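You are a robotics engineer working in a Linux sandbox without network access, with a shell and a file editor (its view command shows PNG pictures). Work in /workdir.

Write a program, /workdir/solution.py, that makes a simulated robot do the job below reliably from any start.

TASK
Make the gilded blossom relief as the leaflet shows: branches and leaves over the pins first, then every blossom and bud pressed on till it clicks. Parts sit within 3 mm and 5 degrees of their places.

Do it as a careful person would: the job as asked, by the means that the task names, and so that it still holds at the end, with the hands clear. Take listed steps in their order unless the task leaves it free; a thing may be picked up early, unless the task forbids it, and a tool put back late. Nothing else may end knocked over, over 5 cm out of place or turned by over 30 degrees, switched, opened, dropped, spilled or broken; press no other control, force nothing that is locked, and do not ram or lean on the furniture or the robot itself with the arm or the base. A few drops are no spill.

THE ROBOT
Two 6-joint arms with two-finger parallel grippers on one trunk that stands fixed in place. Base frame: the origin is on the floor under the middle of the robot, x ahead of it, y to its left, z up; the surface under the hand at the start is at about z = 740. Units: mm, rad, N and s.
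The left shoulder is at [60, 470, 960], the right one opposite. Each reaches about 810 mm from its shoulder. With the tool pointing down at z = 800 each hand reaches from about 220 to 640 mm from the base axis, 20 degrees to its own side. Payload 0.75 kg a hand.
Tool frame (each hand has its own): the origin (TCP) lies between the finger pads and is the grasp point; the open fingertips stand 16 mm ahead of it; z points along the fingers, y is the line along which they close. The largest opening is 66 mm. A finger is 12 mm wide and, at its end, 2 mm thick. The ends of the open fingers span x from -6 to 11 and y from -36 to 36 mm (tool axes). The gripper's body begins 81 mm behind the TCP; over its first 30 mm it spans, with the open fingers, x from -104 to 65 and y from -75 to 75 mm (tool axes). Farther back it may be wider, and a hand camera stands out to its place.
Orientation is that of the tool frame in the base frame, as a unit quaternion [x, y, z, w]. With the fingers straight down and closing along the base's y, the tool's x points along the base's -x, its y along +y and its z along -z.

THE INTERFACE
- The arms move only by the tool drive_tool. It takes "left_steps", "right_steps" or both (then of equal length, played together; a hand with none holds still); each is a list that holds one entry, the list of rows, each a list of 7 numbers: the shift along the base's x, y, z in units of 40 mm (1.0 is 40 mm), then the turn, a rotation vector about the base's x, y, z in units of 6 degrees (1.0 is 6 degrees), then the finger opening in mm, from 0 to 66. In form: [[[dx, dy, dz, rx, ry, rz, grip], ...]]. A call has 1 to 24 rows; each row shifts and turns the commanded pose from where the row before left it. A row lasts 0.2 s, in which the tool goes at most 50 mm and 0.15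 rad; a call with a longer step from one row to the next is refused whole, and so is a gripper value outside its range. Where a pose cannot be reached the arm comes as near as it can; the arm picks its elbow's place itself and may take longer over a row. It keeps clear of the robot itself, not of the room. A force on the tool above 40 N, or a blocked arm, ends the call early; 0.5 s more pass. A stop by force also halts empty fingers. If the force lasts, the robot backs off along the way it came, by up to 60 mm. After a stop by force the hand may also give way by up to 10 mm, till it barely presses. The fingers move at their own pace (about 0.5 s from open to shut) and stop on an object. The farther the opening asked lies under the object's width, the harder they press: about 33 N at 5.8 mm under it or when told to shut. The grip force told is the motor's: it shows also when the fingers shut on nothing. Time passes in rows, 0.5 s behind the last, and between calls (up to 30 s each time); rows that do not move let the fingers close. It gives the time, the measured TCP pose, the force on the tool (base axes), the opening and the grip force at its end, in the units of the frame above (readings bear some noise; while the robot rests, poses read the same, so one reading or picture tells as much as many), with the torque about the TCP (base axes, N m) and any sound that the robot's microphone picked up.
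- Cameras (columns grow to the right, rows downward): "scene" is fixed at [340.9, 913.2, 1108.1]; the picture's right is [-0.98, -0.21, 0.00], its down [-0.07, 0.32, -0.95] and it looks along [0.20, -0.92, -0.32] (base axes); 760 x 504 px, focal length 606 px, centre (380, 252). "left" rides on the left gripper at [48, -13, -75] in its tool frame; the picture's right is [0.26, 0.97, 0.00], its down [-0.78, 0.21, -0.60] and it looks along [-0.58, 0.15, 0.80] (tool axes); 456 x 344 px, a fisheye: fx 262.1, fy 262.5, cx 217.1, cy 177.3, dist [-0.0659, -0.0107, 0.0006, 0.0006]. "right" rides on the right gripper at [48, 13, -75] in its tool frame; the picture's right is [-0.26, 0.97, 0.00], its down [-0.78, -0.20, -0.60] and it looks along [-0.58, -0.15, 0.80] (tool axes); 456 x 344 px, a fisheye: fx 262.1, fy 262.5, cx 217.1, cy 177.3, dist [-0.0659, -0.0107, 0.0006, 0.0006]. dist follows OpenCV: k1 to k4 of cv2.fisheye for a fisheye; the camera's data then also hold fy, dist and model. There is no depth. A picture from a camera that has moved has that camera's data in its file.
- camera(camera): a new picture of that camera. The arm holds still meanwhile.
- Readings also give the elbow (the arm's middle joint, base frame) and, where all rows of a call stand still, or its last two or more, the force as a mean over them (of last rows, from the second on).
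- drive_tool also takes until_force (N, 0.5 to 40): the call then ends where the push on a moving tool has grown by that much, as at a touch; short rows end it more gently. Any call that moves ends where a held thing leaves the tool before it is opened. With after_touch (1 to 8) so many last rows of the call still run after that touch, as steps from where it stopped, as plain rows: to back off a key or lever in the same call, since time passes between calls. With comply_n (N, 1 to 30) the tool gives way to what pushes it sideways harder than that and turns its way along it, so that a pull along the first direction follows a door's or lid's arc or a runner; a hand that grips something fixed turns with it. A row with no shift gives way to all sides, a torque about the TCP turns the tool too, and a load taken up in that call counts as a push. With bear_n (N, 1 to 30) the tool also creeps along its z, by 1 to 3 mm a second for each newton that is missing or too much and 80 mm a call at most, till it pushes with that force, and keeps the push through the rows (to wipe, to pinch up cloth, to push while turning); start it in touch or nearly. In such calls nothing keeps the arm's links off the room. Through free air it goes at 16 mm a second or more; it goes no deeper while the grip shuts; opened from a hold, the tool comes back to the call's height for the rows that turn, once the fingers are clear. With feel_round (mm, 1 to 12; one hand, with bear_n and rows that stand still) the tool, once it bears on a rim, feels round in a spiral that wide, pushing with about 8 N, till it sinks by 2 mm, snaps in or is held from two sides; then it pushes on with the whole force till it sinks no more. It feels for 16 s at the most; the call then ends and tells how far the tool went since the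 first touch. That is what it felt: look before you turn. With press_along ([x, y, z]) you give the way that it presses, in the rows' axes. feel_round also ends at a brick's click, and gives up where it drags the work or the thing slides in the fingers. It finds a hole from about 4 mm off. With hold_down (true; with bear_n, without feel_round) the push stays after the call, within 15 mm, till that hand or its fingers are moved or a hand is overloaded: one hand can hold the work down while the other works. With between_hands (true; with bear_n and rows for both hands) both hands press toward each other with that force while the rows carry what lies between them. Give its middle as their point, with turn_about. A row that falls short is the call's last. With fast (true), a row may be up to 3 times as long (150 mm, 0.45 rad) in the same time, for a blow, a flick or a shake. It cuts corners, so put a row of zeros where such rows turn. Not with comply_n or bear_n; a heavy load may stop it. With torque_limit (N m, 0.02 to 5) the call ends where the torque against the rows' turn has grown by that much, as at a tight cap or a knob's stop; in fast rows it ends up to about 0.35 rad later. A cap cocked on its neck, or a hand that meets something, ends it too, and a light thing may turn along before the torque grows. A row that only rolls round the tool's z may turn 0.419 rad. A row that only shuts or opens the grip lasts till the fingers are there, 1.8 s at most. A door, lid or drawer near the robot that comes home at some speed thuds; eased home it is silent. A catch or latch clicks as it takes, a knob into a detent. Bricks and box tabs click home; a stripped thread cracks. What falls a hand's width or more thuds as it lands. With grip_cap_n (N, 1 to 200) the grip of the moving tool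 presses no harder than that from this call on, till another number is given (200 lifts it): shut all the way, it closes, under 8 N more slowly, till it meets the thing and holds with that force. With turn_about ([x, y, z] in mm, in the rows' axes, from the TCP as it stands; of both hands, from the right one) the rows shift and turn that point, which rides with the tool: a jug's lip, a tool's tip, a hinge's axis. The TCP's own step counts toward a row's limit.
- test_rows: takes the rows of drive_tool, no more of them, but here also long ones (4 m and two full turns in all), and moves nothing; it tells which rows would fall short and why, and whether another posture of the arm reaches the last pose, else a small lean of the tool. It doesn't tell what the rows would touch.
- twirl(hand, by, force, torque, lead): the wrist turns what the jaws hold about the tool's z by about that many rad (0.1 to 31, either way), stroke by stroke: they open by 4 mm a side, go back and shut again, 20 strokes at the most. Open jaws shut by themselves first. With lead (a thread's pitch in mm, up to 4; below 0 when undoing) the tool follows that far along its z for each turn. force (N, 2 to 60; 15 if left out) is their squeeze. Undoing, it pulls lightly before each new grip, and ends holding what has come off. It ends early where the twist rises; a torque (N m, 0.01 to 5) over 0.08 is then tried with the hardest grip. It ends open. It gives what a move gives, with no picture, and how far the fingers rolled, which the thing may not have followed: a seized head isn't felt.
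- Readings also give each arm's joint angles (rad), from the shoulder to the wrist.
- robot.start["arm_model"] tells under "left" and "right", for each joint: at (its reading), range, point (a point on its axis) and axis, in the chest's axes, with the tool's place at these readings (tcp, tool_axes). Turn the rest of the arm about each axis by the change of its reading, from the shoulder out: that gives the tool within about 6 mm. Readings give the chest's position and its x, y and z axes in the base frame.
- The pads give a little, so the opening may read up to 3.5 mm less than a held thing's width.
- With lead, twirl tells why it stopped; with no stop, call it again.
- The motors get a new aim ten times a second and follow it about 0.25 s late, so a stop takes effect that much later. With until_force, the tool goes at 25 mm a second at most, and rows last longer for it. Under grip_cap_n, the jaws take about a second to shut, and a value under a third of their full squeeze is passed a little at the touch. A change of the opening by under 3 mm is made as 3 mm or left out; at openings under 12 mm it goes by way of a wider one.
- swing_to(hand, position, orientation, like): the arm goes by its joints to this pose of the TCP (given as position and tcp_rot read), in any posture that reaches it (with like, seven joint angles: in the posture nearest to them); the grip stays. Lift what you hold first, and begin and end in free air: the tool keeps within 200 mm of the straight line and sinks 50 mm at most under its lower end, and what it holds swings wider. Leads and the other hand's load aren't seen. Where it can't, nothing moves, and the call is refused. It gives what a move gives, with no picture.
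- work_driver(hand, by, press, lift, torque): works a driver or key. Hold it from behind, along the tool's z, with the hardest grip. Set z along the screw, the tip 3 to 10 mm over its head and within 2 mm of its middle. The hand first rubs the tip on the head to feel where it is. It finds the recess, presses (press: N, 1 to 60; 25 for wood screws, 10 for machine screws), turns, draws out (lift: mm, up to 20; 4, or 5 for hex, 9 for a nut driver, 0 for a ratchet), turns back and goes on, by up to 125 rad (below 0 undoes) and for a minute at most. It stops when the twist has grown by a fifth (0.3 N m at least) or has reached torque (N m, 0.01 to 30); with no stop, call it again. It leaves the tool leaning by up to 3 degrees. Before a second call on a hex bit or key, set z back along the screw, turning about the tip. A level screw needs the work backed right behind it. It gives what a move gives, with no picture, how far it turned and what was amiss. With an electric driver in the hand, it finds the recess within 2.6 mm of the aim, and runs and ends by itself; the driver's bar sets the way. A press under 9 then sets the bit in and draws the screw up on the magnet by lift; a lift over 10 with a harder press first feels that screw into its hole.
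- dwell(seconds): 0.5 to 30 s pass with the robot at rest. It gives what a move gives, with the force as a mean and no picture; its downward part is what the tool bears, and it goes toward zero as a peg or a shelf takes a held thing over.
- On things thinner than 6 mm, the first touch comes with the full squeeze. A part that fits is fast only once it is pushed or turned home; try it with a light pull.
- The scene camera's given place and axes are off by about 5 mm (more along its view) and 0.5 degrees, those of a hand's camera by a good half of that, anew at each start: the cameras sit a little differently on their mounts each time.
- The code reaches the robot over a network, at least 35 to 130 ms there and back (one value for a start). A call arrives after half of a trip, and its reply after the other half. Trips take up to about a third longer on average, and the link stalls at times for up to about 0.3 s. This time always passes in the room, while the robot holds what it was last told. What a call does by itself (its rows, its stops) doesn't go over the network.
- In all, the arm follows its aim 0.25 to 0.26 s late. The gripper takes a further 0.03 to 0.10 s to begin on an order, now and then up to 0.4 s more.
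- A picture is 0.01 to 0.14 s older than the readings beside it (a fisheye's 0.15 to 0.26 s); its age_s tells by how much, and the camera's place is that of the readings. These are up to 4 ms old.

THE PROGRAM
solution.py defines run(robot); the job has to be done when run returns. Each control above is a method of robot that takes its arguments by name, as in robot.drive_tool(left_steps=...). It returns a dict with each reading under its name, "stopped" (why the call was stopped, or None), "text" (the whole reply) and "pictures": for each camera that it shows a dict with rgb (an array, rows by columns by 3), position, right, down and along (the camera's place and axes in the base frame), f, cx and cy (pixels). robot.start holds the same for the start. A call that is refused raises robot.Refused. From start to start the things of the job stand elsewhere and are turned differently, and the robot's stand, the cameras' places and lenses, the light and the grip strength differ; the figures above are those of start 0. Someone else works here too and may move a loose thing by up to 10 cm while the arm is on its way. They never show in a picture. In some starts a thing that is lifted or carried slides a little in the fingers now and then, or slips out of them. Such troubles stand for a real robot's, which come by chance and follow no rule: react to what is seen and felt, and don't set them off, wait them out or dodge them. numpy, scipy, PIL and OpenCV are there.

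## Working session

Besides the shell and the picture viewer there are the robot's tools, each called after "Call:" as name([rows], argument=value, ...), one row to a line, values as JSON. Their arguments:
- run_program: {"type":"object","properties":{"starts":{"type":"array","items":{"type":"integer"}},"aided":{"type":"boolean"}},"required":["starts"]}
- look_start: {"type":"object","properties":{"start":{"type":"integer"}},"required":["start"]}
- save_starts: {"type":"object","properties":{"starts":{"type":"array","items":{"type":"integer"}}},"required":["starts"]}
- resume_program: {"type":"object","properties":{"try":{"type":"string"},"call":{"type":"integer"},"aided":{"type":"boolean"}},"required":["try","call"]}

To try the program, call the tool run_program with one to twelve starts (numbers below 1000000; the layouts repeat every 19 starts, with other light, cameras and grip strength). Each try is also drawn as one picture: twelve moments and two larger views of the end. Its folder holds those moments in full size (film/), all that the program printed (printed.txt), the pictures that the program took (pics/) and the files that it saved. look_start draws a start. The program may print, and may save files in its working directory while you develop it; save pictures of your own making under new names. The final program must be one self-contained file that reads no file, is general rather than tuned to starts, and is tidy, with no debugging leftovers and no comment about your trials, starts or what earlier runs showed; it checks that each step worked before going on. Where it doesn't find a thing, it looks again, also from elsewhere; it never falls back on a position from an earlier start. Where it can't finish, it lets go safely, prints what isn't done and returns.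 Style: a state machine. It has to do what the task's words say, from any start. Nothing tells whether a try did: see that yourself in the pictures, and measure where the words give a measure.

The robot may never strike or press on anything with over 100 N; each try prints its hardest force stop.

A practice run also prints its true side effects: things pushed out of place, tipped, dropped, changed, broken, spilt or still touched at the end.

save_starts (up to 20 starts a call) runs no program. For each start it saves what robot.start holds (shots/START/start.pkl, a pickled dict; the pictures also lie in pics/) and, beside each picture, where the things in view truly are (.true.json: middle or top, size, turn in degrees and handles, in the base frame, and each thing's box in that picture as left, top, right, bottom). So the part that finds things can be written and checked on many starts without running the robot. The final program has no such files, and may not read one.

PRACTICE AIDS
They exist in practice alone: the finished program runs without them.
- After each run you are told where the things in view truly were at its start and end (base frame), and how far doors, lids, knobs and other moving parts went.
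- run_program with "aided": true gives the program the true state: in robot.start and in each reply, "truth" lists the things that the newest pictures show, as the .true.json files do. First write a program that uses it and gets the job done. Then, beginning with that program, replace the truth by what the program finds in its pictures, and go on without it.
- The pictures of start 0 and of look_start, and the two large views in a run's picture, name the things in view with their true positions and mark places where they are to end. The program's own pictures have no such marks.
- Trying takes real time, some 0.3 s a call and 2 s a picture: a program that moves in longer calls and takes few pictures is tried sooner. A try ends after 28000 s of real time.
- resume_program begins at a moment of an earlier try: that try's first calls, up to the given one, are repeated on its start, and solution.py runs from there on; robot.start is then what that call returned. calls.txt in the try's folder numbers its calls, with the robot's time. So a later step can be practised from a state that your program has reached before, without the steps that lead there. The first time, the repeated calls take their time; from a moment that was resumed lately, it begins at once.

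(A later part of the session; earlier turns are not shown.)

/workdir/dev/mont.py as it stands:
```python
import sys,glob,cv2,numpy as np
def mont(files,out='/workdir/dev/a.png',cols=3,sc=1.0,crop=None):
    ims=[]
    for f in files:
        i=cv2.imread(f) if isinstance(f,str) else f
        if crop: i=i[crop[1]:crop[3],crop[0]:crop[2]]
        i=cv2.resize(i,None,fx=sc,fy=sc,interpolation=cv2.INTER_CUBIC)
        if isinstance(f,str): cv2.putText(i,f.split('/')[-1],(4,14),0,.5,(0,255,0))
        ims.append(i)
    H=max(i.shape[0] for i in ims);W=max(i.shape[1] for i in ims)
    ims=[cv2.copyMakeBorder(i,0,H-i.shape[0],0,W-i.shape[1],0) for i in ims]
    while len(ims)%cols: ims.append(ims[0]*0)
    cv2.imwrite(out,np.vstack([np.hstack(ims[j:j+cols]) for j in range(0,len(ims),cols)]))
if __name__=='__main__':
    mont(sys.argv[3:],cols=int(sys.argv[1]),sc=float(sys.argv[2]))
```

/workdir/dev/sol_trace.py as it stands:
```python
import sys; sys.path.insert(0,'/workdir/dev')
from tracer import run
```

Call:
run_program(starts=[400,401,402,403,404,405,406,407,408,409,410,411])

```text
start 400: the program ran to its end; ended at 1444 s after 1195 calls; force stops 0; side effects: none; picture: runs/049_start400/film.png
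truly, at the start (base frame, mm): gilded panel middle [514.0, 31.0, 758.0], turned -76.0 degrees; thick branch middle [413.0, 306.0, 744.0], turned -114.0 degrees; long branch middle [595.0, 317.0, 744.0], turned -124.0 degrees; forked branch middle [472.0, 494.0, 744.0], turned -48.0 degrees; bent branch middle [517.0, 322.0, 744.0], turned -93.0 degrees; leaf rosette middle [701.0, 186.0, 744.0], turned -89.0 degrees; leaf rosette middle [639.0, 240.0, 744.0], turned -98.0 degrees; leaf rosette middle [715.0, 268.0, 744.0], turned -63.0 degrees; white blossom middle [396.0, -201.0, 747.0], turned -76.0 degrees; white blossom middle [519.0, -263.0, 747.0], turned -46.0 degrees; white blossom middle [456.0, -198.0, 747.0], turned -67.0 degrees; white blossom middle [326.0, -405.0, 747.0], turned 39.0 degrees; white blossom middle [682.0, -204.0, 747.0], turned 34.0 degrees; pink blossom middle [460.0, -307.0, 747.0], turned 60.0 degrees; pink blossom middle [530.0, -355.0, 747.0], turned 98.0 degrees; pink blossom middle [575.0, -175.0, 747.0], turned 114.0 degrees
truly, at the end (base frame, mm): gilded panel middle [511.0, 27.0, 758.0], turned -80.0 degrees; thick branch middle [438.0, 97.0, 764.0], turned -80.0 degrees; long branch middle [560.0, -28.0, 764.0], turned -80.0 degrees; forked branch middle [523.0, 108.0, 764.0], turned -80.0 degrees; bent branch middle [480.0, -39.0, 764.0], turned -80.0 degrees; leaf rosette middle [525.0, -57.0, 764.0], turned -140.0 degrees; leaf rosette middle [566.0, 57.0, 764.0], turned -80.0 degrees; leaf rosette middle [418.0, 52.0, 764.0], turned 160.0 degrees; white blossom middle [469.0, 66.0, 776.0], turned -8.0 degrees; white blossom middle [425.0, 119.0, 776.0], turned 65.0 degrees; white blossom middle [462.0, -7.0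, 776.0], turned -9.0 degrees; white blossom middle [573.0, -38.0, 776.0], turned 136.0 degrees; white blossom middle [553.0, 111.0, 776.0], turned 62.0 degrees; pink blossom middle [477.0, -70.0, 776.0], turned 135.0 degrees; pink blossom middle [600.0, 12.0, 776.0], turned 136.0 degrees; pink blossom middle [525.0, 157.0, 776.0], turned 136.0 degrees
The relief is made.

start 401: the program ran to its end; ended at 1521 s after 1252 calls; force stops 0; side effects: none; picture: runs/049_start401/film.png
truly, at the start (base frame, mm): gilded panel middle [550.0, 16.0, 758.0], turned -92.0 degrees; thick branch middle [382.0, 278.0, 744.0], turned -149.0 degrees; long branch middle [622.0, 291.0, 744.0], turned -122.0 degrees; forked branch middle [441.0, 474.0, 744.0], turned -101.0 degrees; bent branch middle [510.0, 308.0, 744.0], turned -85.0 degrees; leaf rosette middle [696.0, 214.0, 744.0], turned -89.0 degrees; leaf rosette middle [686.0, 289.0, 744.0], turned -63.0 degrees; leaf rosette middle [680.0, 388.0, 744.0], turned -32.0 degrees; white blossom middle [355.0, -162.0, 747.0], turned -67.0 degrees; white blossom middle [447.0, -190.0, 747.0], turned -29.0 degrees; white blossom middle [502.0, -255.0, 747.0], turned -4.0 degrees; white blossom middle [428.0, -422.0, 747.0], turned -25.0 degrees; white blossom middle [642.0, -221.0, 747.0], turned 20.0 degrees; pink blossom middle [440.0, -249.0, 747.0], turned 65.0 degrees; pink blossom middle [564.0, -309.0, 747.0], turned 107.0 degrees; pink blossom middle [576.0, -219.0, 747.0], turned 109.0 degrees
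truly, at the end (base frame, mm): gilded panel middle [544.0, 3.0, 758.0], turned -93.0 degrees; thick branch middle [487.0, 86.0, 764.0], turned -93.0 degrees; long branch middle [579.0, -62.0, 764.0], turned -92.0 degrees; forked branch middle [572.0, 79.0, 764.0], turned -93.0 degrees; bent branch middle [499.0, -56.0, 764.0], turned -92.0 degrees; leaf rosette middle [539.0, -82.0, 764.0], turned -34.0 degrees; leaf rosette middle [604.0, 20.0, 764.0], turned -152.0 degrees; leaf rosette middle [458.0, 46.0, 764.0], turned -151.0 degrees; white blossom middle [511.0, 49.0, 776.0], turned -20.0 degrees; white blossom middle [590.0, -74.0, 776.0], turned 51.0 degrees; white blossom middle [478.0, 111.0, 776.0], turned 52.0 degrees; white blossom middle [488.0, -20.0, 776.0], turned 51.0 degrees; white blossom middle [602.0, 75.0, 776.0], turned 52.0 degrees; pink blossom middle [490.0, -85.0, 776.0], turned 123.0 degrees; pink blossom middle [542.0, 91.0, 776.0], turned 122.0 degrees; pink blossom middle [627.0, -31.0, 776.0], turned 123.0 degrees
The relief is made.

start 402: the program ran to its end; ended at 1347 s after 1119 calls; force stops 0; side effects: none; picture: runs/049_start402/film.png
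truly, at the start (base frame, mm): gilded panel middle [549.0, 2.0, 758.0], turned -90.0 degrees; thick branch middle [470.0, 272.0, 744.0], turned -101.0 degrees; long branch middle [631.0, 319.0, 744.0], turned -113.0 degrees; forked branch middle [503.0, 479.0, 744.0], turned -71.0 degrees; bent branch middle [404.0, 299.0, 744.0], turned -102.0 degrees; leaf rosette middle [634.0, 207.0, 744.0], turned -76.0 degrees; leaf rosette middle [729.0, 231.0, 744.0], turned -71.0 degrees; leaf rosette middle [674.0, 308.0, 744.0], turned -75.0 degrees; white blossom middle [341.0, -80.0, 747.0], turned -120.0 degrees; white blossom middle [532.0, -265.0, 747.0], turned -63.0 degrees; white blossom middle [687.0, -340.0, 747.0], turned -60.0 degrees; white blossom middle [396.0, -397.0, 747.0], turned -32.0 degrees; white blossom middle [644.0, -228.0, 747.0], turned 36.0 degrees; pink blossom middle [372.0, -168.0, 747.0], turned 45.0 degrees; pink blossom middle [580.0, -326.0, 747.0], turned 83.0 degrees; pink blossom middle [582.0, -206.0, 747.0], turned 122.0 degrees
truly, at the end (base frame, mm): gilded panel middle [545.0, -1.0, 758.0], turned -93.0 degrees; thick branch middle [488.0, 83.0, 764.0], turned -93.0 degrees; long branch middle [579.0, -66.0, 764.0], turned -93.0 degrees; forked branch middle [574.0, 75.0, 764.0], turned -93.0 degrees; bent branch middle [499.0, -59.0, 764.0], turned -93.0 degrees; leaf rosette middle [605.0, 16.0, 764.0], turned -92.0 degrees; leaf rosette middle [539.0, -86.0, 764.0], turned 27.0 degrees; leaf rosette middle [459.0, 43.0, 764.0], turned -152.0 degrees; white blossom middle [512.0, 46.0, 776.0], turned -92.0 degrees; white blossom middle [488.0, -23.0, 776.0], turned -21.0 degrees; white blossom middle [604.0, 71.0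, 776.0], turned -21.0 degrees; white blossom middle [591.0, -78.0, 776.0], turned 51.0 degrees; white blossom middle [480.0, 108.0, 776.0], turned 125.0 degrees; pink blossom middle [628.0, -35.0, 776.0], turned 52.0 degrees; pink blossom middle [544.0, 87.0, 776.0], turned 123.0 degrees; pink blossom middle [587.0, 122.0, 776.0], turned -165.0 degrees
The relief is made.

start 403: the program ran to its end; ended at 1417 s after 1226 calls; force stops 0; side effects: none; picture: runs/049_start403/film.png
truly, at the start (base frame, mm): gilded panel middle [496.0, 16.0, 758.0], turned -96.0 degrees; thick branch middle [407.0, 276.0, 744.0], turned -118.0 degrees; long branch middle [623.0, 295.0, 744.0], turned -136.0 degrees; forked branch middle [408.0, 445.0, 744.0], turned -94.0 degrees; bent branch middle [582.0, 341.0, 744.0], turned -101.0 degrees; leaf rosette middle [660.0, 167.0, 744.0], turned -67.0 degrees; leaf rosette middle [675.0, 239.0, 744.0], turned -73.0 degrees; leaf rosette middle [709.0, 382.0, 744.0], turned -25.0 degrees; white blossom middle [449.0, -183.0, 747.0], turned -91.0 degrees; white blossom middle [512.0, -266.0, 747.0], turned -64.0 degrees; white blossom middle [656.0, -364.0, 747.0], turned -33.0 degrees; white blossom middle [329.0, -276.0, 747.0], turned 10.0 degrees; white blossom middle [574.0, -262.0, 747.0], turned 33.0 degrees; pink blossom middle [449.0, -246.0, 747.0], turned 36.0 degrees; pink blossom middle [562.0, -341.0, 747.0], turned 79.0 degrees; pink blossom middle [647.0, -185.0, 747.0], turned 128.0 degrees
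truly, at the end (base frame, mm): gilded panel middle [498.0, 2.0, 758.0], turned -92.0 degrees; thick branch middle [441.0, 84.0, 764.0], turned -92.0 degrees; long branch middle [534.0, -63.0, 764.0], turned -92.0 degrees; forked branch middle [527.0, 78.0, 764.0], turned -92.0 degrees; bent branch middle [454.0, -57.0, 764.0], turned -92.0 degrees; leaf rosette middle [494.0, -83.0, 764.0], turned -152.0 degrees; leaf rosette middle [412.0, 45.0, 764.0], turned 148.0 degrees; leaf rosette middle [559.0, 19.0, 764.0], turned -92.0 degrees; white blossom middle [546.0, -75.0, 776.0], turned -20.0 degrees; white blossom middle [465.0, 48.0, 776.0], turned 52.0 degrees; white blossom middle [557.0, 74.0, 776.0], turned -19.0 degrees; white blossom middle [443.0, -21.0, 776.0], turned 52.0 degrees; white blossom middle [433.0, 109.0, 776.0], turned 126.0 degrees; pink blossom middle [506.0, -19.0, 776.0], turned 123.0 degrees; pink blossom middle [497.0, 90.0, 776.0], turned 125.0 degrees; pink blossom middle [539.0, 125.0, 776.0], turned -163.0 degrees
The relief is made.

start 404: the program ran to its end; ended at 1370 s after 1182 calls; force stops 2, the hardest at 46 N; side effects: none; picture: runs/049_start404/film.png
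truly, at the start (base frame, mm): gilded panel middle [496.0, 37.0, 758.0], turned -83.0 degrees; thick branch middle [438.0, 298.0, 744.0], turned -114.0 degrees; long branch middle [595.0, 317.0, 744.0], turned -124.0 degrees; forked branch middle [489.0, 496.0, 744.0], turned -77.0 degrees; bent branch middle [527.0, 316.0, 744.0], turned -98.0 degrees; leaf rosette middle [669.0, 215.0, 744.0], turned -109.0 degrees; leaf rosette middle [664.0, 294.0, 744.0], turned -79.0 degrees; leaf rosette middle [724.0, 319.0, 744.0], turned -68.0 degrees; white blossom middle [319.0, -79.0, 747.0], turned -103.0 degrees; white blossom middle [511.0, -262.0, 747.0], turned -49.0 degrees; white blossom middle [711.0, -226.0, 747.0], turned -56.0 degrees; white blossom middle [320.0, -296.0, 747.0], turned -24.0 degrees; white blossom middle [649.0, -183.0, 747.0], turned 34.0 degrees; pink blossom middle [416.0, -191.0, 747.0], turned 72.0 degrees; pink blossom middle [515.0, -375.0, 747.0], turned 117.0 degrees; pink blossom middle [569.0, -198.0, 747.0], turned 123.0 degrees
truly, at the end (base frame, mm): gilded panel middle [444.0, 56.0, 758.0], turned -86.0 degrees; thick branch middle [378.0, 132.0, 764.0], turned -86.0 degrees; long branch middle [487.0, -4.0, 764.0], turned -86.0 degrees; forked branch middle [464.0, 135.0, 764.0], turned -86.0 degrees; bent branch middle [406.0, -8.0, 764.0], turned -86.0 degrees; leaf rosette middle [354.0, 89.0, 764.0], turned 156.0 degrees; leaf rosette middle [502.0, 80.0, 764.0], turned -85.0 degrees; leaf rosette middle [450.0, -29.0, 764.0], turned -146.0 degrees; white blossom middle [391.0, 27.0, 776.0], turned -86.0 degrees; white blossom middle [406.0, 99.0, 776.0], turned 58.0 degrees; white blossom middle [494.0, 135.0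, 776.0], turned 59.0 degrees; white blossom middle [499.0, -15.0, 776.0], turned 58.0 degrees; white blossom middle [367.0, 156.0, 776.0], turned 130.0 degrees; pink blossom middle [453.0, 37.0, 776.0], turned 130.0 degrees; pink blossom middle [531.0, 32.0, 776.0], turned 130.0 degrees; pink blossom middle [433.0, 144.0, 776.0], turned 130.0 degrees
The relief is made.

start 405: the program ran to its end; ended at 1468 s after 1188 calls; force stops 0; side effects: none; picture: runs/049_start405/film.png
truly, at the start (base frame, mm): gilded panel middle [524.0, 9.0, 758.0], turned -92.0 degrees; thick branch middle [341.0, 263.0, 744.0], turned -97.0 degrees; long branch middle [600.0, 310.0, 744.0], turned -143.0 degrees; forked branch middle [516.0, 468.0, 744.0], turned -90.0 degrees; bent branch middle [533.0, 283.0, 744.0], turned -84.0 degrees; leaf rosette middle [662.0, 229.0, 744.0], turned -99.0 degrees; leaf rosette middle [690.0, 295.0, 744.0], turned -65.0 degrees; leaf rosette middle [671.0, 430.0, 744.0], turned -62.0 degrees; white blossom middle [419.0, -207.0, 747.0], turned -72.0 degrees; white blossom middle [514.0, -257.0, 747.0], turned -47.0 degrees; white blossom middle [641.0, -272.0, 747.0], turned -23.0 degrees; white blossom middle [521.0, -455.0, 747.0], turned 18.0 degrees; white blossom middle [689.0, -195.0, 747.0], turned 41.0 degrees; pink blossom middle [434.0, -289.0, 747.0], turned 40.0 degrees; pink blossom middle [444.0, -358.0, 747.0], turned 94.0 degrees; pink blossom middle [570.0, -195.0, 747.0], turned 144.0 degrees
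truly, at the end (base frame, mm): gilded panel middle [514.0, 4.0, 758.0], turned -93.0 degrees; thick branch middle [458.0, 87.0, 764.0], turned -93.0 degrees; long branch middle [549.0, -61.0, 764.0], turned -93.0 degrees; forked branch middle [543.0, 80.0, 764.0], turned -93.0 degrees; bent branch middle [469.0, -54.0, 764.0], turned -93.0 degrees; leaf rosette middle [574.0, 21.0, 764.0], turned -93.0 degrees; leaf rosette middle [509.0, -81.0, 764.0], turned -152.0 degrees; leaf rosette middle [429.0, 48.0, 764.0], turned -152.0 degrees; white blossom middle [458.0, -18.0, 776.0], turned -21.0 degrees; white blossom middle [450.0, 113.0, 776.0], turned 53.0 degrees; white blossom middle [481.0, 51.0, 776.0], turned 125.0 degrees; white blossom middle [573.0, 76.0, 776.0], turned 124.0 degrees; pink blossom middle [597.0, -30.0, 776.0], turned 51.0 degrees; pink blossom middle [459.0, -83.0, 776.0], turned -165.0 degrees; pink blossom middle [514.0, 92.0, 776.0], turned 122.0 degrees; pink blossom middle [556.0, 127.0, 776.0], turned -166.0 degrees
The relief is made.

start 406: the program ran to its end; ended at 1468 s after 1211 calls; force stops 0; side effects: none; picture: runs/049_start406/film.png
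truly, at the start (base frame, mm): gilded panel middle [495.0, 49.0, 758.0], turned -89.0 degrees; thick branch middle [436.0, 299.0, 744.0], turned -121.0 degrees; long branch middle [595.0, 317.0, 744.0], turned -124.0 degrees; forked branch middle [385.0, 481.0, 744.0], turned -89.0 degrees; bent branch middle [524.0, 327.0, 744.0], turned -112.0 degrees; leaf rosette middle [677.0, 100.0, 744.0], turned -59.0 degrees; leaf rosette middle [662.0, 250.0, 744.0], turned -88.0 degrees; leaf rosette middle [695.0, 389.0, 744.0], turned -69.0 degrees; white blossom middle [409.0, -205.0, 747.0], turned -92.0 degrees; white blossom middle [519.0, -253.0, 747.0], turned -42.0 degrees; white blossom middle [703.0, -312.0, 747.0], turned -50.0 degrees; white blossom middle [430.0, -340.0, 747.0], turned 8.0 degrees; white blossom middle [650.0, -221.0, 747.0], turned 48.0 degrees; pink blossom middle [369.0, -262.0, 747.0], turned 100.0 degrees; pink blossom middle [488.0, -348.0, 747.0], turned 107.0 degrees; pink blossom middle [510.0, -141.0, 747.0], turned 132.0 degrees
truly, at the end (base frame, mm): gilded panel middle [494.0, 45.0, 758.0], turned -79.0 degrees; thick branch middle [420.0, 114.0, 764.0], turned -79.0 degrees; long branch middle [543.0, -9.0, 764.0], turned -79.0 degrees; forked branch middle [505.0, 126.0, 764.0], turned -79.0 degrees; bent branch middle [464.0, -22.0, 764.0], turned -79.0 degrees; leaf rosette middle [509.0, -39.0, 764.0], turned -139.0 degrees; leaf rosette middle [549.0, 76.0, 764.0], turned -139.0 degrees; leaf rosette middle [401.0, 68.0, 764.0], turned 160.0 degrees; white blossom middle [557.0, -19.0, 776.0], turned -7.0 degrees; white blossom middle [452.0, 83.0, 776.0], turned 66.0 degrees; white blossom middle [535.0, 129.0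, 776.0], turned -7.0 degrees; white blossom middle [445.0, 11.0, 776.0], turned 65.0 degrees; white blossom middle [406.0, 136.0, 776.0], turned 139.0 degrees; pink blossom middle [506.0, 27.0, 776.0], turned -152.0 degrees; pink blossom middle [461.0, -52.0, 776.0], turned -151.0 degrees; pink blossom middle [583.0, 32.0, 776.0], turned 138.0 degrees
The relief is made.

start 407: the program ran to its end; ended at 1234 s after 1059 calls; force stops 0; side effects: none; picture: runs/049_start407/film.png
truly, at the start (base frame, mm): gilded panel middle [491.0, 0.0, 758.0], turned -93.0 degrees; thick branch middle [329.0, 292.0, 744.0], turned -143.0 degrees; long branch middle [610.0, 270.0, 744.0], turned -144.0 degrees; forked branch middle [469.0, 462.0, 744.0], turned -82.0 degrees; bent branch middle [476.0, 279.0, 744.0], turned -108.0 degrees; leaf rosette middle [676.0, 185.0, 744.0], turned -78.0 degrees; leaf rosette middle [707.0, 294.0, 744.0], turned -87.0 degrees; leaf rosette middle [644.0, 376.0, 744.0], turned -64.0 degrees; white blossom middle [318.0, -85.0, 747.0], turned -74.0 degrees; white blossom middle [512.0, -266.0, 747.0], turned -48.0 degrees; white blossom middle [683.0, -340.0, 747.0], turned -23.0 degrees; white blossom middle [311.0, -294.0, 747.0], turned 13.0 degrees; white blossom middle [652.0, -134.0, 747.0], turned 8.0 degrees; pink blossom middle [449.0, -255.0, 747.0], turned 94.0 degrees; pink blossom middle [460.0, -356.0, 747.0], turned 73.0 degrees; pink blossom middle [612.0, -205.0, 747.0], turned 105.0 degrees
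truly, at the end (base frame, mm): gilded panel middle [482.0, -10.0, 758.0], turned -92.0 degrees; thick branch middle [424.0, 73.0, 764.0], turned -92.0 degrees; long branch middle [518.0, -75.0, 764.0], turned -92.0 degrees; forked branch middle [510.0, 66.0, 764.0], turned -92.0 degrees; bent branch middle [437.0, -69.0, 764.0], turned -92.0 degrees; leaf rosette middle [478.0, -95.0, 764.0], turned -152.0 degrees; leaf rosette middle [542.0, 7.0, 764.0], turned -93.0 degrees; leaf rosette middle [396.0, 33.0, 764.0], turned -152.0 degrees; white blossom middle [449.0, 36.0, 776.0], turned -20.0 degrees; white blossom middle [529.0, -87.0, 776.0], turned 53.0 degrees; white blossom middle [416.0, 97.0, 776.0], turned 54.0 degrees; white blossom middle [540.0, 63.0, 776.0], turned 53.0 degrees; pink blossom middle [428.0, -98.0, 776.0], turned -165.0 degrees; pink blossom middle [489.0, -31.0, 776.0], turned 124.0 degrees; pink blossom middle [480.0, 78.0, 776.0], turned 125.0 degrees; pink blossom middle [522.0, 113.0, 776.0], turned -163.0 degrees
The relief is made.

start 408: the program ran to its end; ended at 1583 s after 1268 calls; force stops 0; side effects: none; picture: runs/049_start408/film.png
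truly, at the start (base frame, mm): gilded panel middle [494.0, 41.0, 758.0], turned -95.0 degrees; thick branch middle [314.0, 287.0, 744.0], turned -86.0 degrees; long branch middle [641.0, 328.0, 744.0], turned -108.0 degrees; forked branch middle [444.0, 441.0, 744.0], turned -90.0 degrees; bent branch middle [478.0, 300.0, 744.0], turned -103.0 degrees; leaf rosette middle [678.0, 176.0, 744.0], turned -80.0 degrees; leaf rosette middle [696.0, 241.0, 744.0], turned -37.0 degrees; leaf rosette middle [728.0, 326.0, 744.0], turned -71.0 degrees; white blossom middle [325.0, -106.0, 747.0], turned -75.0 degrees; white blossom middle [425.0, -167.0, 747.0], turned -39.0 degrees; white blossom middle [629.0, -312.0, 747.0], turned -54.0 degrees; white blossom middle [466.0, -403.0, 747.0], turned 6.0 degrees; white blossom middle [655.0, -150.0, 747.0], turned 25.0 degrees; pink blossom middle [459.0, -293.0, 747.0], turned 103.0 degrees; pink blossom middle [551.0, -256.0, 747.0], turned 94.0 degrees; pink blossom middle [575.0, -172.0, 747.0], turned 127.0 degrees
truly, at the end (base frame, mm): gilded panel middle [496.0, 37.0, 758.0], turned -88.0 degrees; thick branch middle [432.0, 115.0, 764.0], turned -88.0 degrees; long branch middle [537.0, -25.0, 764.0], turned -88.0 degrees; forked branch middle [518.0, 115.0, 764.0], turned -88.0 degrees; bent branch middle [456.0, -26.0, 764.0], turned -87.0 degrees; leaf rosette middle [499.0, -48.0, 764.0], turned 92.0 degrees; leaf rosette middle [407.0, 73.0, 764.0], turned -28.0 degrees; leaf rosette middle [554.0, 59.0, 764.0], turned -87.0 degrees; white blossom middle [459.0, 80.0, 776.0], turned -15.0 degrees; white blossom middle [442.0, 10.0, 776.0], turned -16.0 degrees; white blossom middle [421.0, 139.0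, 776.0], turned 58.0 degrees; white blossom middle [549.0, -36.0, 776.0], turned 128.0 degrees; white blossom middle [547.0, 114.0, 776.0], turned -160.0 degrees; pink blossom middle [505.0, 17.0, 776.0], turned -160.0 degrees; pink blossom middle [487.0, 125.0, 776.0], turned 128.0 degrees; pink blossom middle [526.0, 163.0, 776.0], turned -159.0 degrees
The relief is made.

start 409: the program ran to its end; ended at 1390 s after 1169 calls; force stops 0; side effects: none; picture: runs/049_start409/film.png
truly, at the start (base frame, mm): gilded panel middle [506.0, 25.0, 758.0], turned -103.0 degrees; thick branch middle [322.0, 291.0, 744.0], turned -107.0 degrees; long branch middle [621.0, 318.0, 744.0], turned -140.0 degrees; forked branch middle [579.0, 472.0, 744.0], turned -72.0 degrees; bent branch middle [559.0, 303.0, 744.0], turned -110.0 degrees; leaf rosette middle [712.0, 207.0, 744.0], turned -106.0 degrees; leaf rosette middle [734.0, 280.0, 744.0], turned -56.0 degrees; leaf rosette middle [776.0, 375.0, 744.0], turned -4.0 degrees; white blossom middle [406.0, -192.0, 747.0], turned -88.0 degrees; white blossom middle [517.0, -263.0, 747.0], turned -56.0 degrees; white blossom middle [574.0, -339.0, 747.0], turned -47.0 degrees; white blossom middle [429.0, -422.0, 747.0], turned 0.0 degrees; white blossom middle [662.0, -243.0, 747.0], turned 24.0 degrees; pink blossom middle [456.0, -268.0, 747.0], turned 89.0 degrees; pink blossom middle [635.0, -351.0, 747.0], turned 118.0 degrees; pink blossom middle [587.0, -192.0, 747.0], turned 110.0 degrees
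truly, at the end (base frame, mm): gilded panel middle [506.0, 19.0, 758.0], turned -92.0 degrees; thick branch middle [449.0, 101.0, 764.0], turned -92.0 degrees; long branch middle [542.0, -46.0, 764.0], turned -92.0 degrees; forked branch middle [535.0, 95.0, 764.0], turned -92.0 degrees; bent branch middle [462.0, -40.0, 764.0], turned -92.0 degrees; leaf rosette middle [567.0, 36.0, 764.0], turned -32.0 degrees; leaf rosette middle [421.0, 61.0, 764.0], turned 148.0 degrees; leaf rosette middle [503.0, -67.0, 764.0], turned -94.0 degrees; white blossom middle [473.0, 65.0, 776.0], turned -19.0 degrees; white blossom middle [451.0, -4.0, 776.0], turned -20.0 degrees; white blossom middle [440.0, 126.0, 776.0], turned 53.0 degrees; white blossom middle [564.0, 92.0, 776.0], turned 52.0 degrees; pink blossom middle [513.0, -2.0, 776.0], turned -165.0 degrees; pink blossom middle [547.0, 142.0, 776.0], turned -164.0 degrees; pink blossom middle [505.0, 107.0, 776.0], turned 124.0 degrees; pink blossom middle [453.0, -69.0, 776.0], turned -92.0 degrees
The relief is made.

start 410: the program ran to its end; ended at 1357 s after 1153 calls; force stops 0; side effects: none; picture: runs/049_start410/film.png
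truly, at the start (base frame, mm): gilded panel middle [559.0, 9.0, 758.0], turned -88.0 degrees; thick branch middle [307.0, 187.0, 744.0], turned -99.0 degrees; long branch middle [615.0, 318.0, 744.0], turned -145.0 degrees; forked branch middle [599.0, 494.0, 744.0], turned -103.0 degrees; bent branch middle [434.0, 259.0, 744.0], turned -71.0 degrees; leaf rosette middle [707.0, 215.0, 744.0], turned -93.0 degrees; leaf rosette middle [554.0, 377.0, 744.0], turned -36.0 degrees; leaf rosette middle [702.0, 360.0, 744.0], turned -31.0 degrees; white blossom middle [404.0, -82.0, 747.0], turned -103.0 degrees; white blossom middle [396.0, -199.0, 747.0], turned -35.0 degrees; white blossom middle [663.0, -314.0, 747.0], turned -9.0 degrees; white blossom middle [511.0, -434.0, 747.0], turned 29.0 degrees; white blossom middle [649.0, -190.0, 747.0], turned 19.0 degrees; pink blossom middle [312.0, -182.0, 747.0], turned 54.0 degrees; pink blossom middle [493.0, -350.0, 747.0], turned 107.0 degrees; pink blossom middle [583.0, -190.0, 747.0], turned 113.0 degrees
truly, at the end (base frame, mm): gilded panel middle [555.0, 2.0, 758.0], turned -93.0 degrees; thick branch middle [499.0, 86.0, 764.0], turned -93.0 degrees; long branch middle [589.0, -63.0, 764.0], turned -93.0 degrees; forked branch middle [584.0, 78.0, 764.0], turned -93.0 degrees; bent branch middle [509.0, -56.0, 764.0], turned -93.0 degrees; leaf rosette middle [549.0, -82.0, 764.0], turned -152.0 degrees; leaf rosette middle [470.0, 47.0, 764.0], turned -33.0 degrees; leaf rosette middle [615.0, 19.0, 764.0], turned -93.0 degrees; white blossom middle [601.0, -75.0, 776.0], turned 50.0 degrees; white blossom middle [614.0, 74.0, 776.0], turned 51.0 degrees; white blossom middle [522.0, 49.0, 776.0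], turned 123.0 degrees; white blossom middle [491.0, 111.0, 776.0], turned 124.0 degrees; pink blossom middle [562.0, -18.0, 776.0], turned 122.0 degrees; pink blossom middle [500.0, -85.0, 776.0], turned -166.0 degrees; pink blossom middle [598.0, 125.0, 776.0], turned -166.0 degrees; pink blossom middle [555.0, 90.0, 776.0], turned -165.0 degrees
The relief is made.

start 411: the program ran to its end; ended at 1367 s after 1198 calls; force stops 0; side effects: none; picture: runs/049_start411/film.png
truly, at the start (base frame, mm): gilded panel middle [542.0, 21.0, 758.0], turned -92.0 degrees; thick branch middle [396.0, 304.0, 744.0], turned -130.0 degrees; long branch middle [631.0, 309.0, 744.0], turned -115.0 degrees; forked branch middle [594.0, 466.0, 744.0], turned -81.0 degrees; bent branch middle [512.0, 306.0, 744.0], turned -91.0 degrees; leaf rosette middle [699.0, 138.0, 744.0], turned -87.0 degrees; leaf rosette middle [760.0, 298.0, 744.0], turned -42.0 degrees; leaf rosette middle [750.0, 387.0, 744.0], turned -57.0 degrees; white blossom middle [449.0, -211.0, 747.0], turned -91.0 degrees; white blossom middle [388.0, -171.0, 747.0], turned -83.0 degrees; white blossom middle [587.0, -338.0, 747.0], turned -32.0 degrees; white blossom middle [515.0, -382.0, 747.0], turned 5.0 degrees; white blossom middle [642.0, -225.0, 747.0], turned 36.0 degrees; pink blossom middle [444.0, -314.0, 747.0], turned 40.0 degrees; pink blossom middle [461.0, -371.0, 747.0], turned 102.0 degrees; pink blossom middle [571.0, -182.0, 747.0], turned 96.0 degrees
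truly, at the end (base frame, mm): gilded panel middle [538.0, 12.0, 758.0], turned -90.0 degrees; thick branch middle [477.0, 92.0, 764.0], turned -90.0 degrees; long branch middle [577.0, -51.0, 764.0], turned -90.0 degrees; forked branch middle [563.0, 89.0, 764.0], turned -90.0 degrees; bent branch middle [496.0, -49.0, 764.0], turned -90.0 degrees; leaf rosette middle [597.0, 32.0, 764.0], turned 150.0 degrees; leaf rosette middle [538.0, -73.0, 764.0], turned -150.0 degrees; leaf rosette middle [450.0, 51.0, 764.0], turned 150.0 degrees; white blossom middle [589.0, -63.0, 776.0], turned -18.0 degrees; white blossom middle [503.0, 56.0, 776.0], turned -18.0 degrees; white blossom middle [468.0, 116.0, 776.0], turned 56.0 degrees; white blossom middle [483.0, -14.0, 776.0], turned 54.0 degrees; white blossom middle [593.0, 87.0, 776.0], turned 55.0 degrees; pink blossom middle [546.0, -8.0, 776.0], turned 126.0 degrees; pink blossom middle [488.0, -79.0, 776.0], turned -162.0 degrees; pink blossom middle [623.0, -18.0, 776.0], turned 127.0 degrees
The relief is made.
```

```bash
cd /workdir/runs/049_start404; ls; ls pics | tail -12; grep -v "drive_tool$\|camera$" calls.txt | head; tail -75 calls.txt | tr '\n' ';'; ls film
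```

```text
calls.txt
film
film.png
pics
printed.txt
solution.py
968_right.json
968_right.png
972_right.json
972_right.png
981_right.json
981_right.png
989_right.json
989_right.png
992_right.json
992_right.png
995_right.json
995_right.png
1108 1263.2 s camera;1109 1264.0 s drive_tool;1110 1266.1 s drive_tool;1111 1266.2 s camera;1112 1267.0 s drive_tool;1113 1270.3 s drive_tool;1114 1272.3 s drive_tool;1115 1273.4 s drive_tool;1116 1274.6 s drive_tool;1117 1275.6 s drive_tool;1118 1276.3 s drive_tool;1119 1277.9 s drive_tool;1120 1279.1 s drive_tool;1121 1280.3 s drive_tool;1122 1281.5 s drive_tool;1123 1282.6 s drive_tool;1124 1286.1 s drive_tool;1125 1286.2 s camera;1126 1286.9 s drive_tool;1127 1288.5 s drive_tool;1128 1288.6 s camera;1129 1289.3 s drive_tool;1130 1292.9 s drive_tool;1131 1294.8 s drive_tool;1132 1296.0 s drive_tool;1133 1296.7 s drive_tool;1134 1298.3 s drive_tool;1135 1299.7 s drive_tool;1136 1300.9 s drive_tool;1137 1302.0 s drive_tool;1138 1303.2 s drive_tool;1139 1306.6 s drive_tool;1140 1306.7 s camera;1141 1307.4 s drive_tool;1142 1309.2 s drive_tool;1143 1309.3 s camera;1144 1310.0 s drive_tool;1145 1315.4 s drive_tool;1146 1316.2 s drive_tool;1147 1318.1 s drive_tool;1148 1319.3 s drive_tool;1149 1320.0 s drive_tool;1150 1321.6 s drive_tool;1151 1323.2 s drive_tool;1152 1324.9 s drive_tool;1153 1326.5 s drive_tool;1154 1328.1 s drive_tool;1155 1329.2 s drive_tool;1156 1330.4 s drive_tool;1157 1331.6 s drive_tool;1158 1332.8 s drive_tool;1159 1333.9 s drive_tool;1160 1339.3 s drive_tool;1161 1340.5 s drive_tool;1162 1340.5 s camera;1163 1341.3 s drive_tool;1164 1342.6 s drive_tool;1165 1342.7 s camera;1166 1343.5 s drive_tool;1167 1346.7 s drive_tool;1168 1348.6 s drive_tool;1169 1349.7 s drive_tool;1170 1350.5 s drive_tool;1171 1352.1 s drive_tool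;1172 1353.6 s drive_tool;1173 1355.2 s drive_tool;1174 1356.6 s drive_tool;1175 1357.8 s drive_tool;1176 1358.9 s drive_tool;1177 1360.1 s drive_tool;1178 1361.2 s drive_tool;1179 1363.8 s drive_tool;1180 1363.9 s camera;1181 1364.7 s drive_tool;1182 1370.0 s drive_tool;00_0s.png
01_46s.png
02_95s.png
03_155s.png
04_218s.png
05_342s.png
06_475s.png
07_687s.png
08_803s.png
09_992s.png
10_1161s.png
11_1370s.png
```

View /workdir/runs/049_start404/film.png

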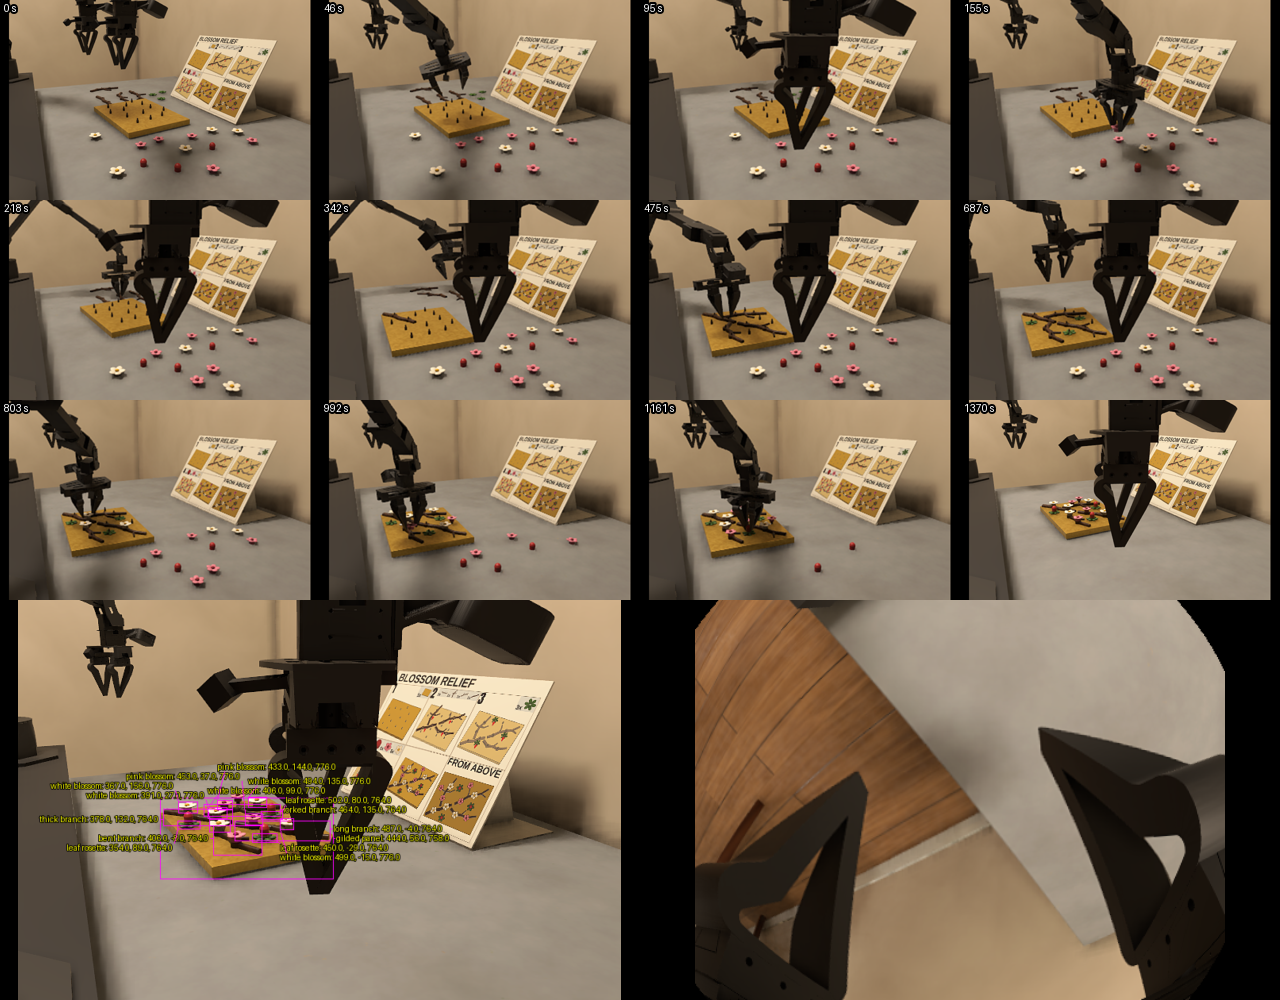

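```bash
cd /workdir/dev; P=../runs/049_start404/pics; python3 mont.py 4 1 $P/1108_*.png $P/1111_*.png $P/1125_*.png $P/1128_*.png $P/1140_*.png $P/1143_*.png $P/1162_*.png $P/1165_*.png $P/1180_*.png; ls $P | grep "^11[0-9][0-9]_.*png"; cp sol_trace.py ../solution.py
```

```text
1106_right.png
1114_right.png
1117_right.png
1121_right.png
1132_right.png
1138_right.png
1154_right.png
1162_right.png
1165_right.png
1168_right.png
1171_right.png
1185_right.png
1189_right.png[ WARN:0@0.009] global loadsave.cpp:275 findDecoder imread_('../runs/049_start404/pics/1108_*.png'): can't open/read file: check file path/integrity
Traceback (most recent call last):
  File "/workdir/dev/mont.py", line 15, in <module>
    mont(sys.argv[3:],cols=int(sys.argv[1]),sc=float(sys.argv[2]))
    ~~~~^^^^^^^^^^^^^^^^^^^^^^^^^^^^^^^^^^^^^^^^^^^^^^^^^^^^^^^^^^
  File "/workdir/dev/mont.py", line 7, in mont
    i=cv2.resize(i,None,fx=sc,fy=sc,interpolation=cv2.INTER_CUBIC)
cv2.error: OpenCV(4.12.0) /io/opencv/modules/imgproc/src/resize.cpp:4208: error: (-215:Assertion failed) !ssize.empty() in function 'resize'
```

View /workdir/dev/a.png

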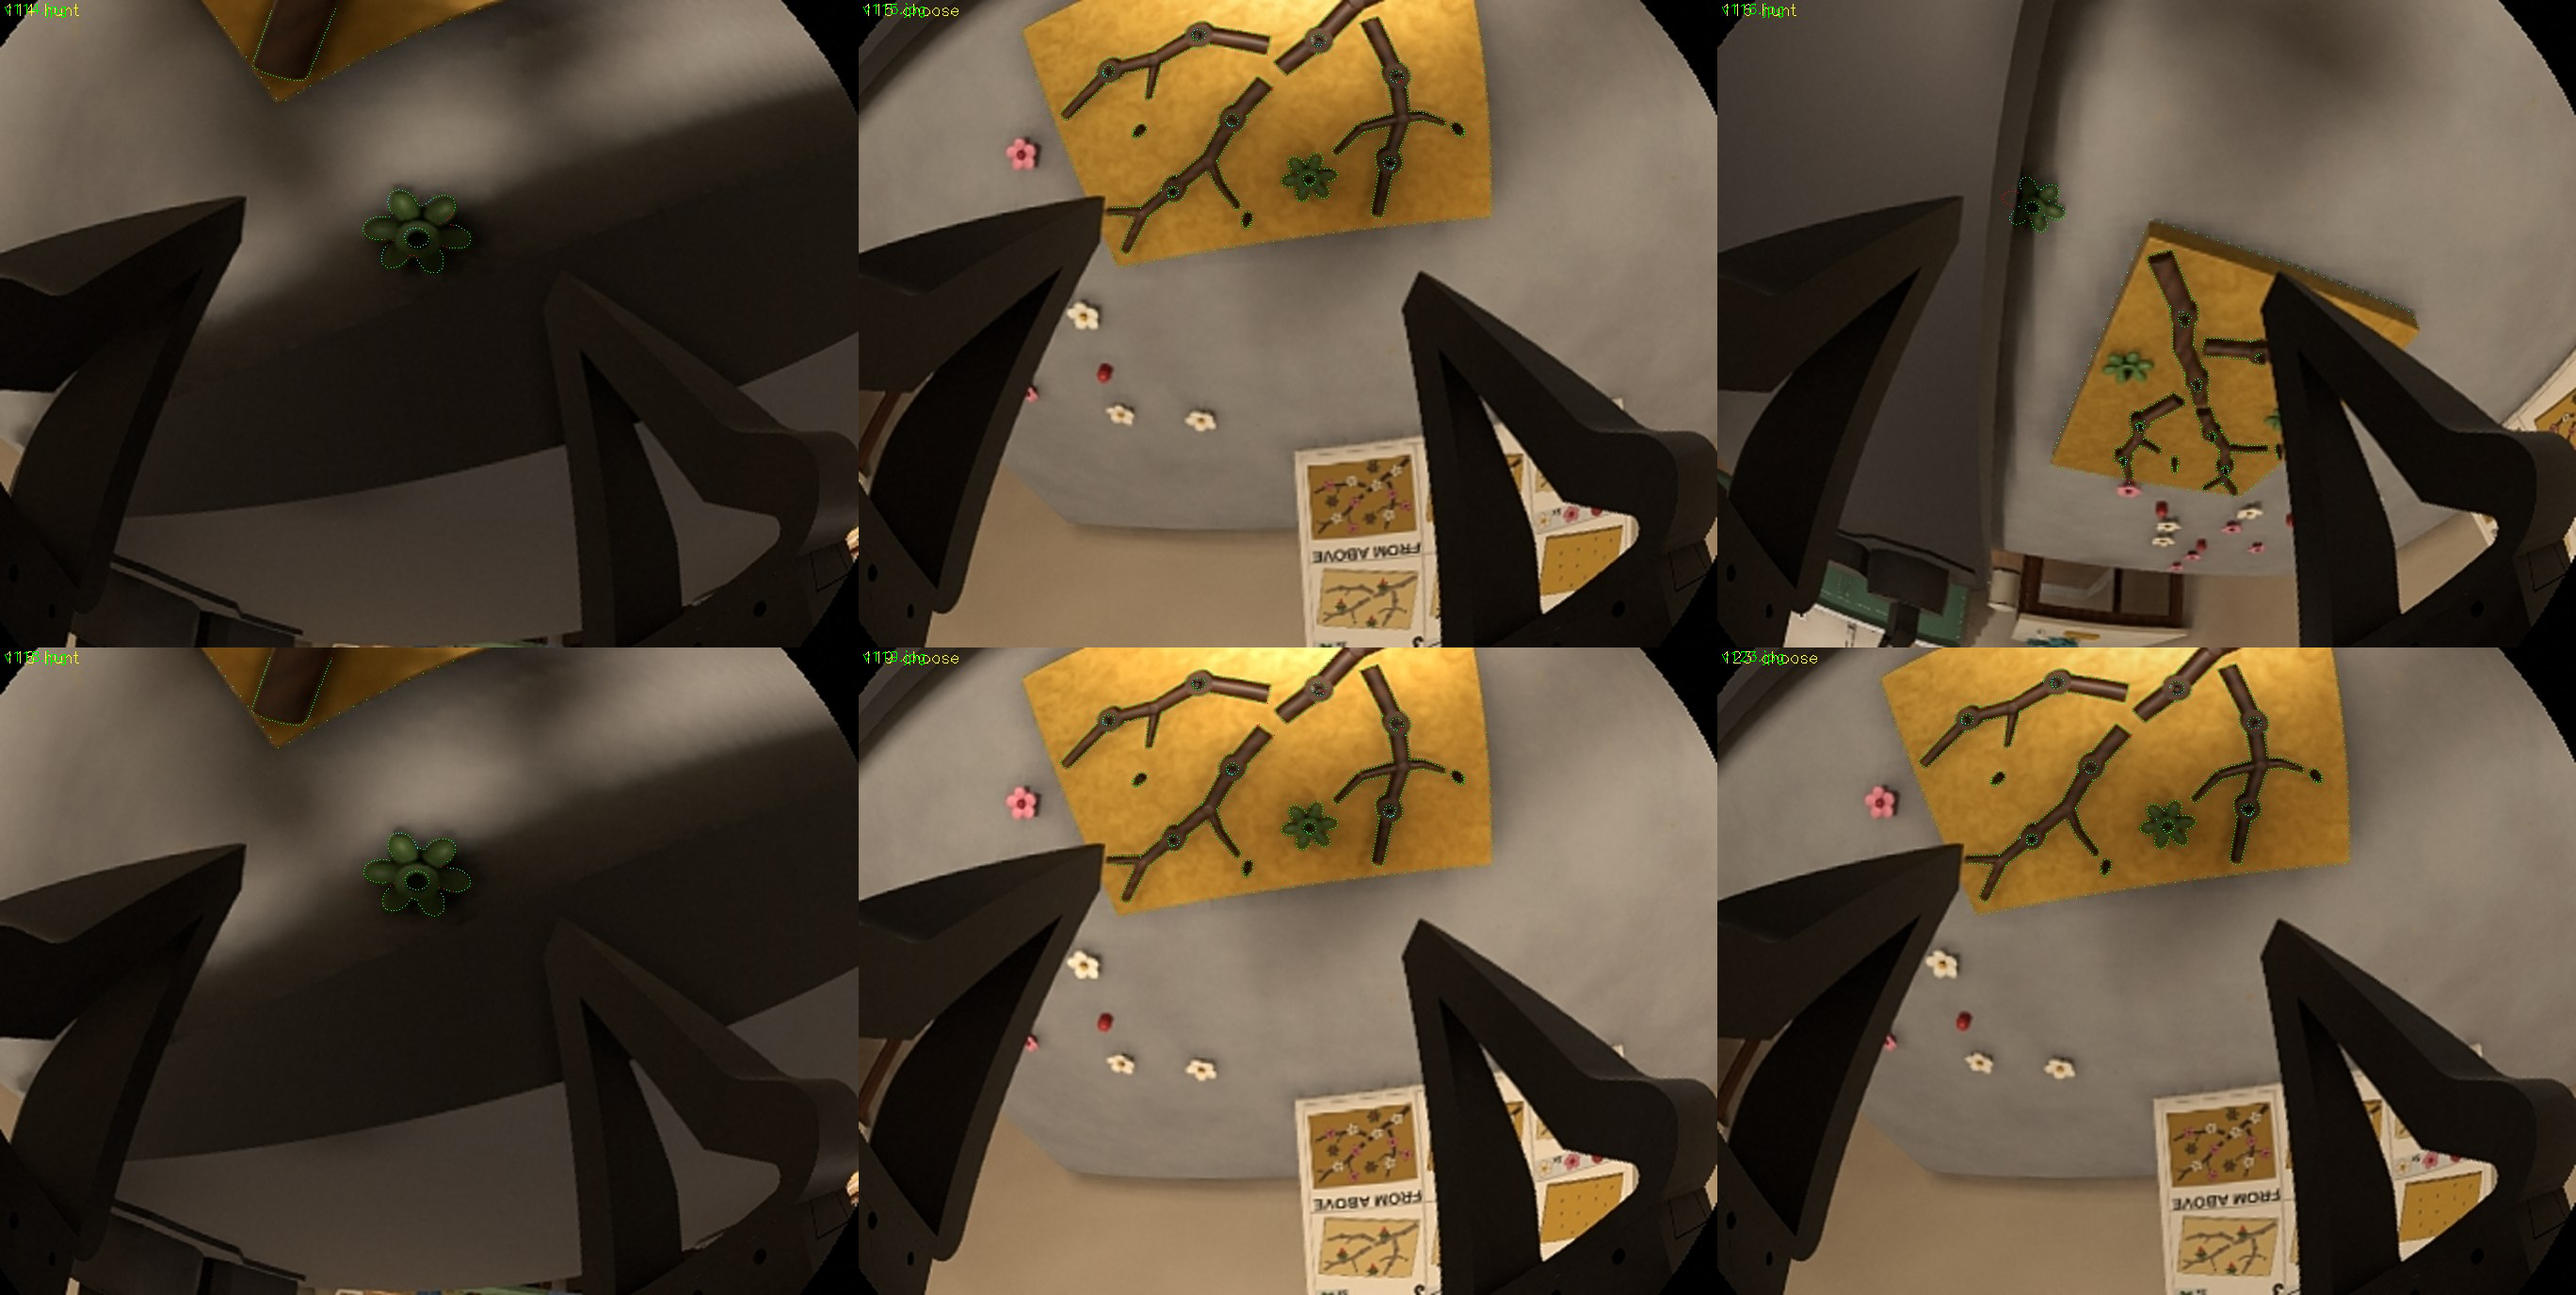

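Call:
run_program(starts=[404], aided=true)

```text
start 404: the program ran to its end; ended at 1367 s after 1181 calls; force stops 0; side effects: none; picture: runs/050_start404/film.png
truly, at the start (base frame, mm): gilded panel middle [496.0, 37.0, 758.0], turned -83.0 degrees; thick branch middle [438.0, 298.0, 744.0], turned -114.0 degrees; long branch middle [595.0, 317.0, 744.0], turned -124.0 degrees; forked branch middle [489.0, 496.0, 744.0], turned -77.0 degrees; bent branch middle [527.0, 316.0, 744.0], turned -98.0 degrees; leaf rosette middle [669.0, 215.0, 744.0], turned -109.0 degrees; leaf rosette middle [664.0, 294.0, 744.0], turned -79.0 degrees; leaf rosette middle [724.0, 319.0, 744.0], turned -68.0 degrees; white blossom middle [319.0, -79.0, 747.0], turned -103.0 degrees; white blossom middle [511.0, -262.0, 747.0], turned -49.0 degrees; white blossom middle [711.0, -226.0, 747.0], turned -56.0 degrees; white blossom middle [320.0, -296.0, 747.0], turned -24.0 degrees; white blossom middle [649.0, -183.0, 747.0], turned 34.0 degrees; pink blossom middle [416.0, -191.0, 747.0], turned 72.0 degrees; pink blossom middle [515.0, -375.0, 747.0], turned 117.0 degrees; pink blossom middle [569.0, -198.0, 747.0], turned 123.0 degrees
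truly, at the end (base frame, mm): gilded panel middle [498.0, 33.0, 758.0], turned -82.0 degrees; thick branch middle [427.0, 105.0, 764.0], turned -82.0 degrees; long branch middle [544.0, -25.0, 764.0], turned -83.0 degrees; forked branch middle [513.0, 113.0, 764.0], turned -82.0 degrees; bent branch middle [464.0, -33.0, 764.0], turned -82.0 degrees; leaf rosette middle [406.0, 61.0, 764.0], turned 158.0 degrees; leaf rosette middle [554.0, 60.0, 764.0], turned -143.0 degrees; leaf rosette middle [508.0, -52.0, 764.0], turned -143.0 degrees; white blossom middle [446.0, 1.0, 776.0], turned -83.0 degrees; white blossom middle [457.0, 73.0, 776.0], turned 60.0 degrees; white blossom middle [542.0, 115.0, 776.0], turned 61.0 degrees; white blossom middle [557.0, -35.0, 776.0], turned 62.0 degrees; white blossom middle [414.0, 128.0, 776.0], turned 136.0 degrees; pink blossom middle [460.0, -63.0, 776.0], turned 133.0 degrees; pink blossom middle [586.0, 14.0, 776.0], turned 134.0 degrees; pink blossom middle [481.0, 120.0, 776.0], turned 133.0 degrees
The relief is made.
calls 1181 views 176 clock 1367.4 cpu 67 wall 1430
```

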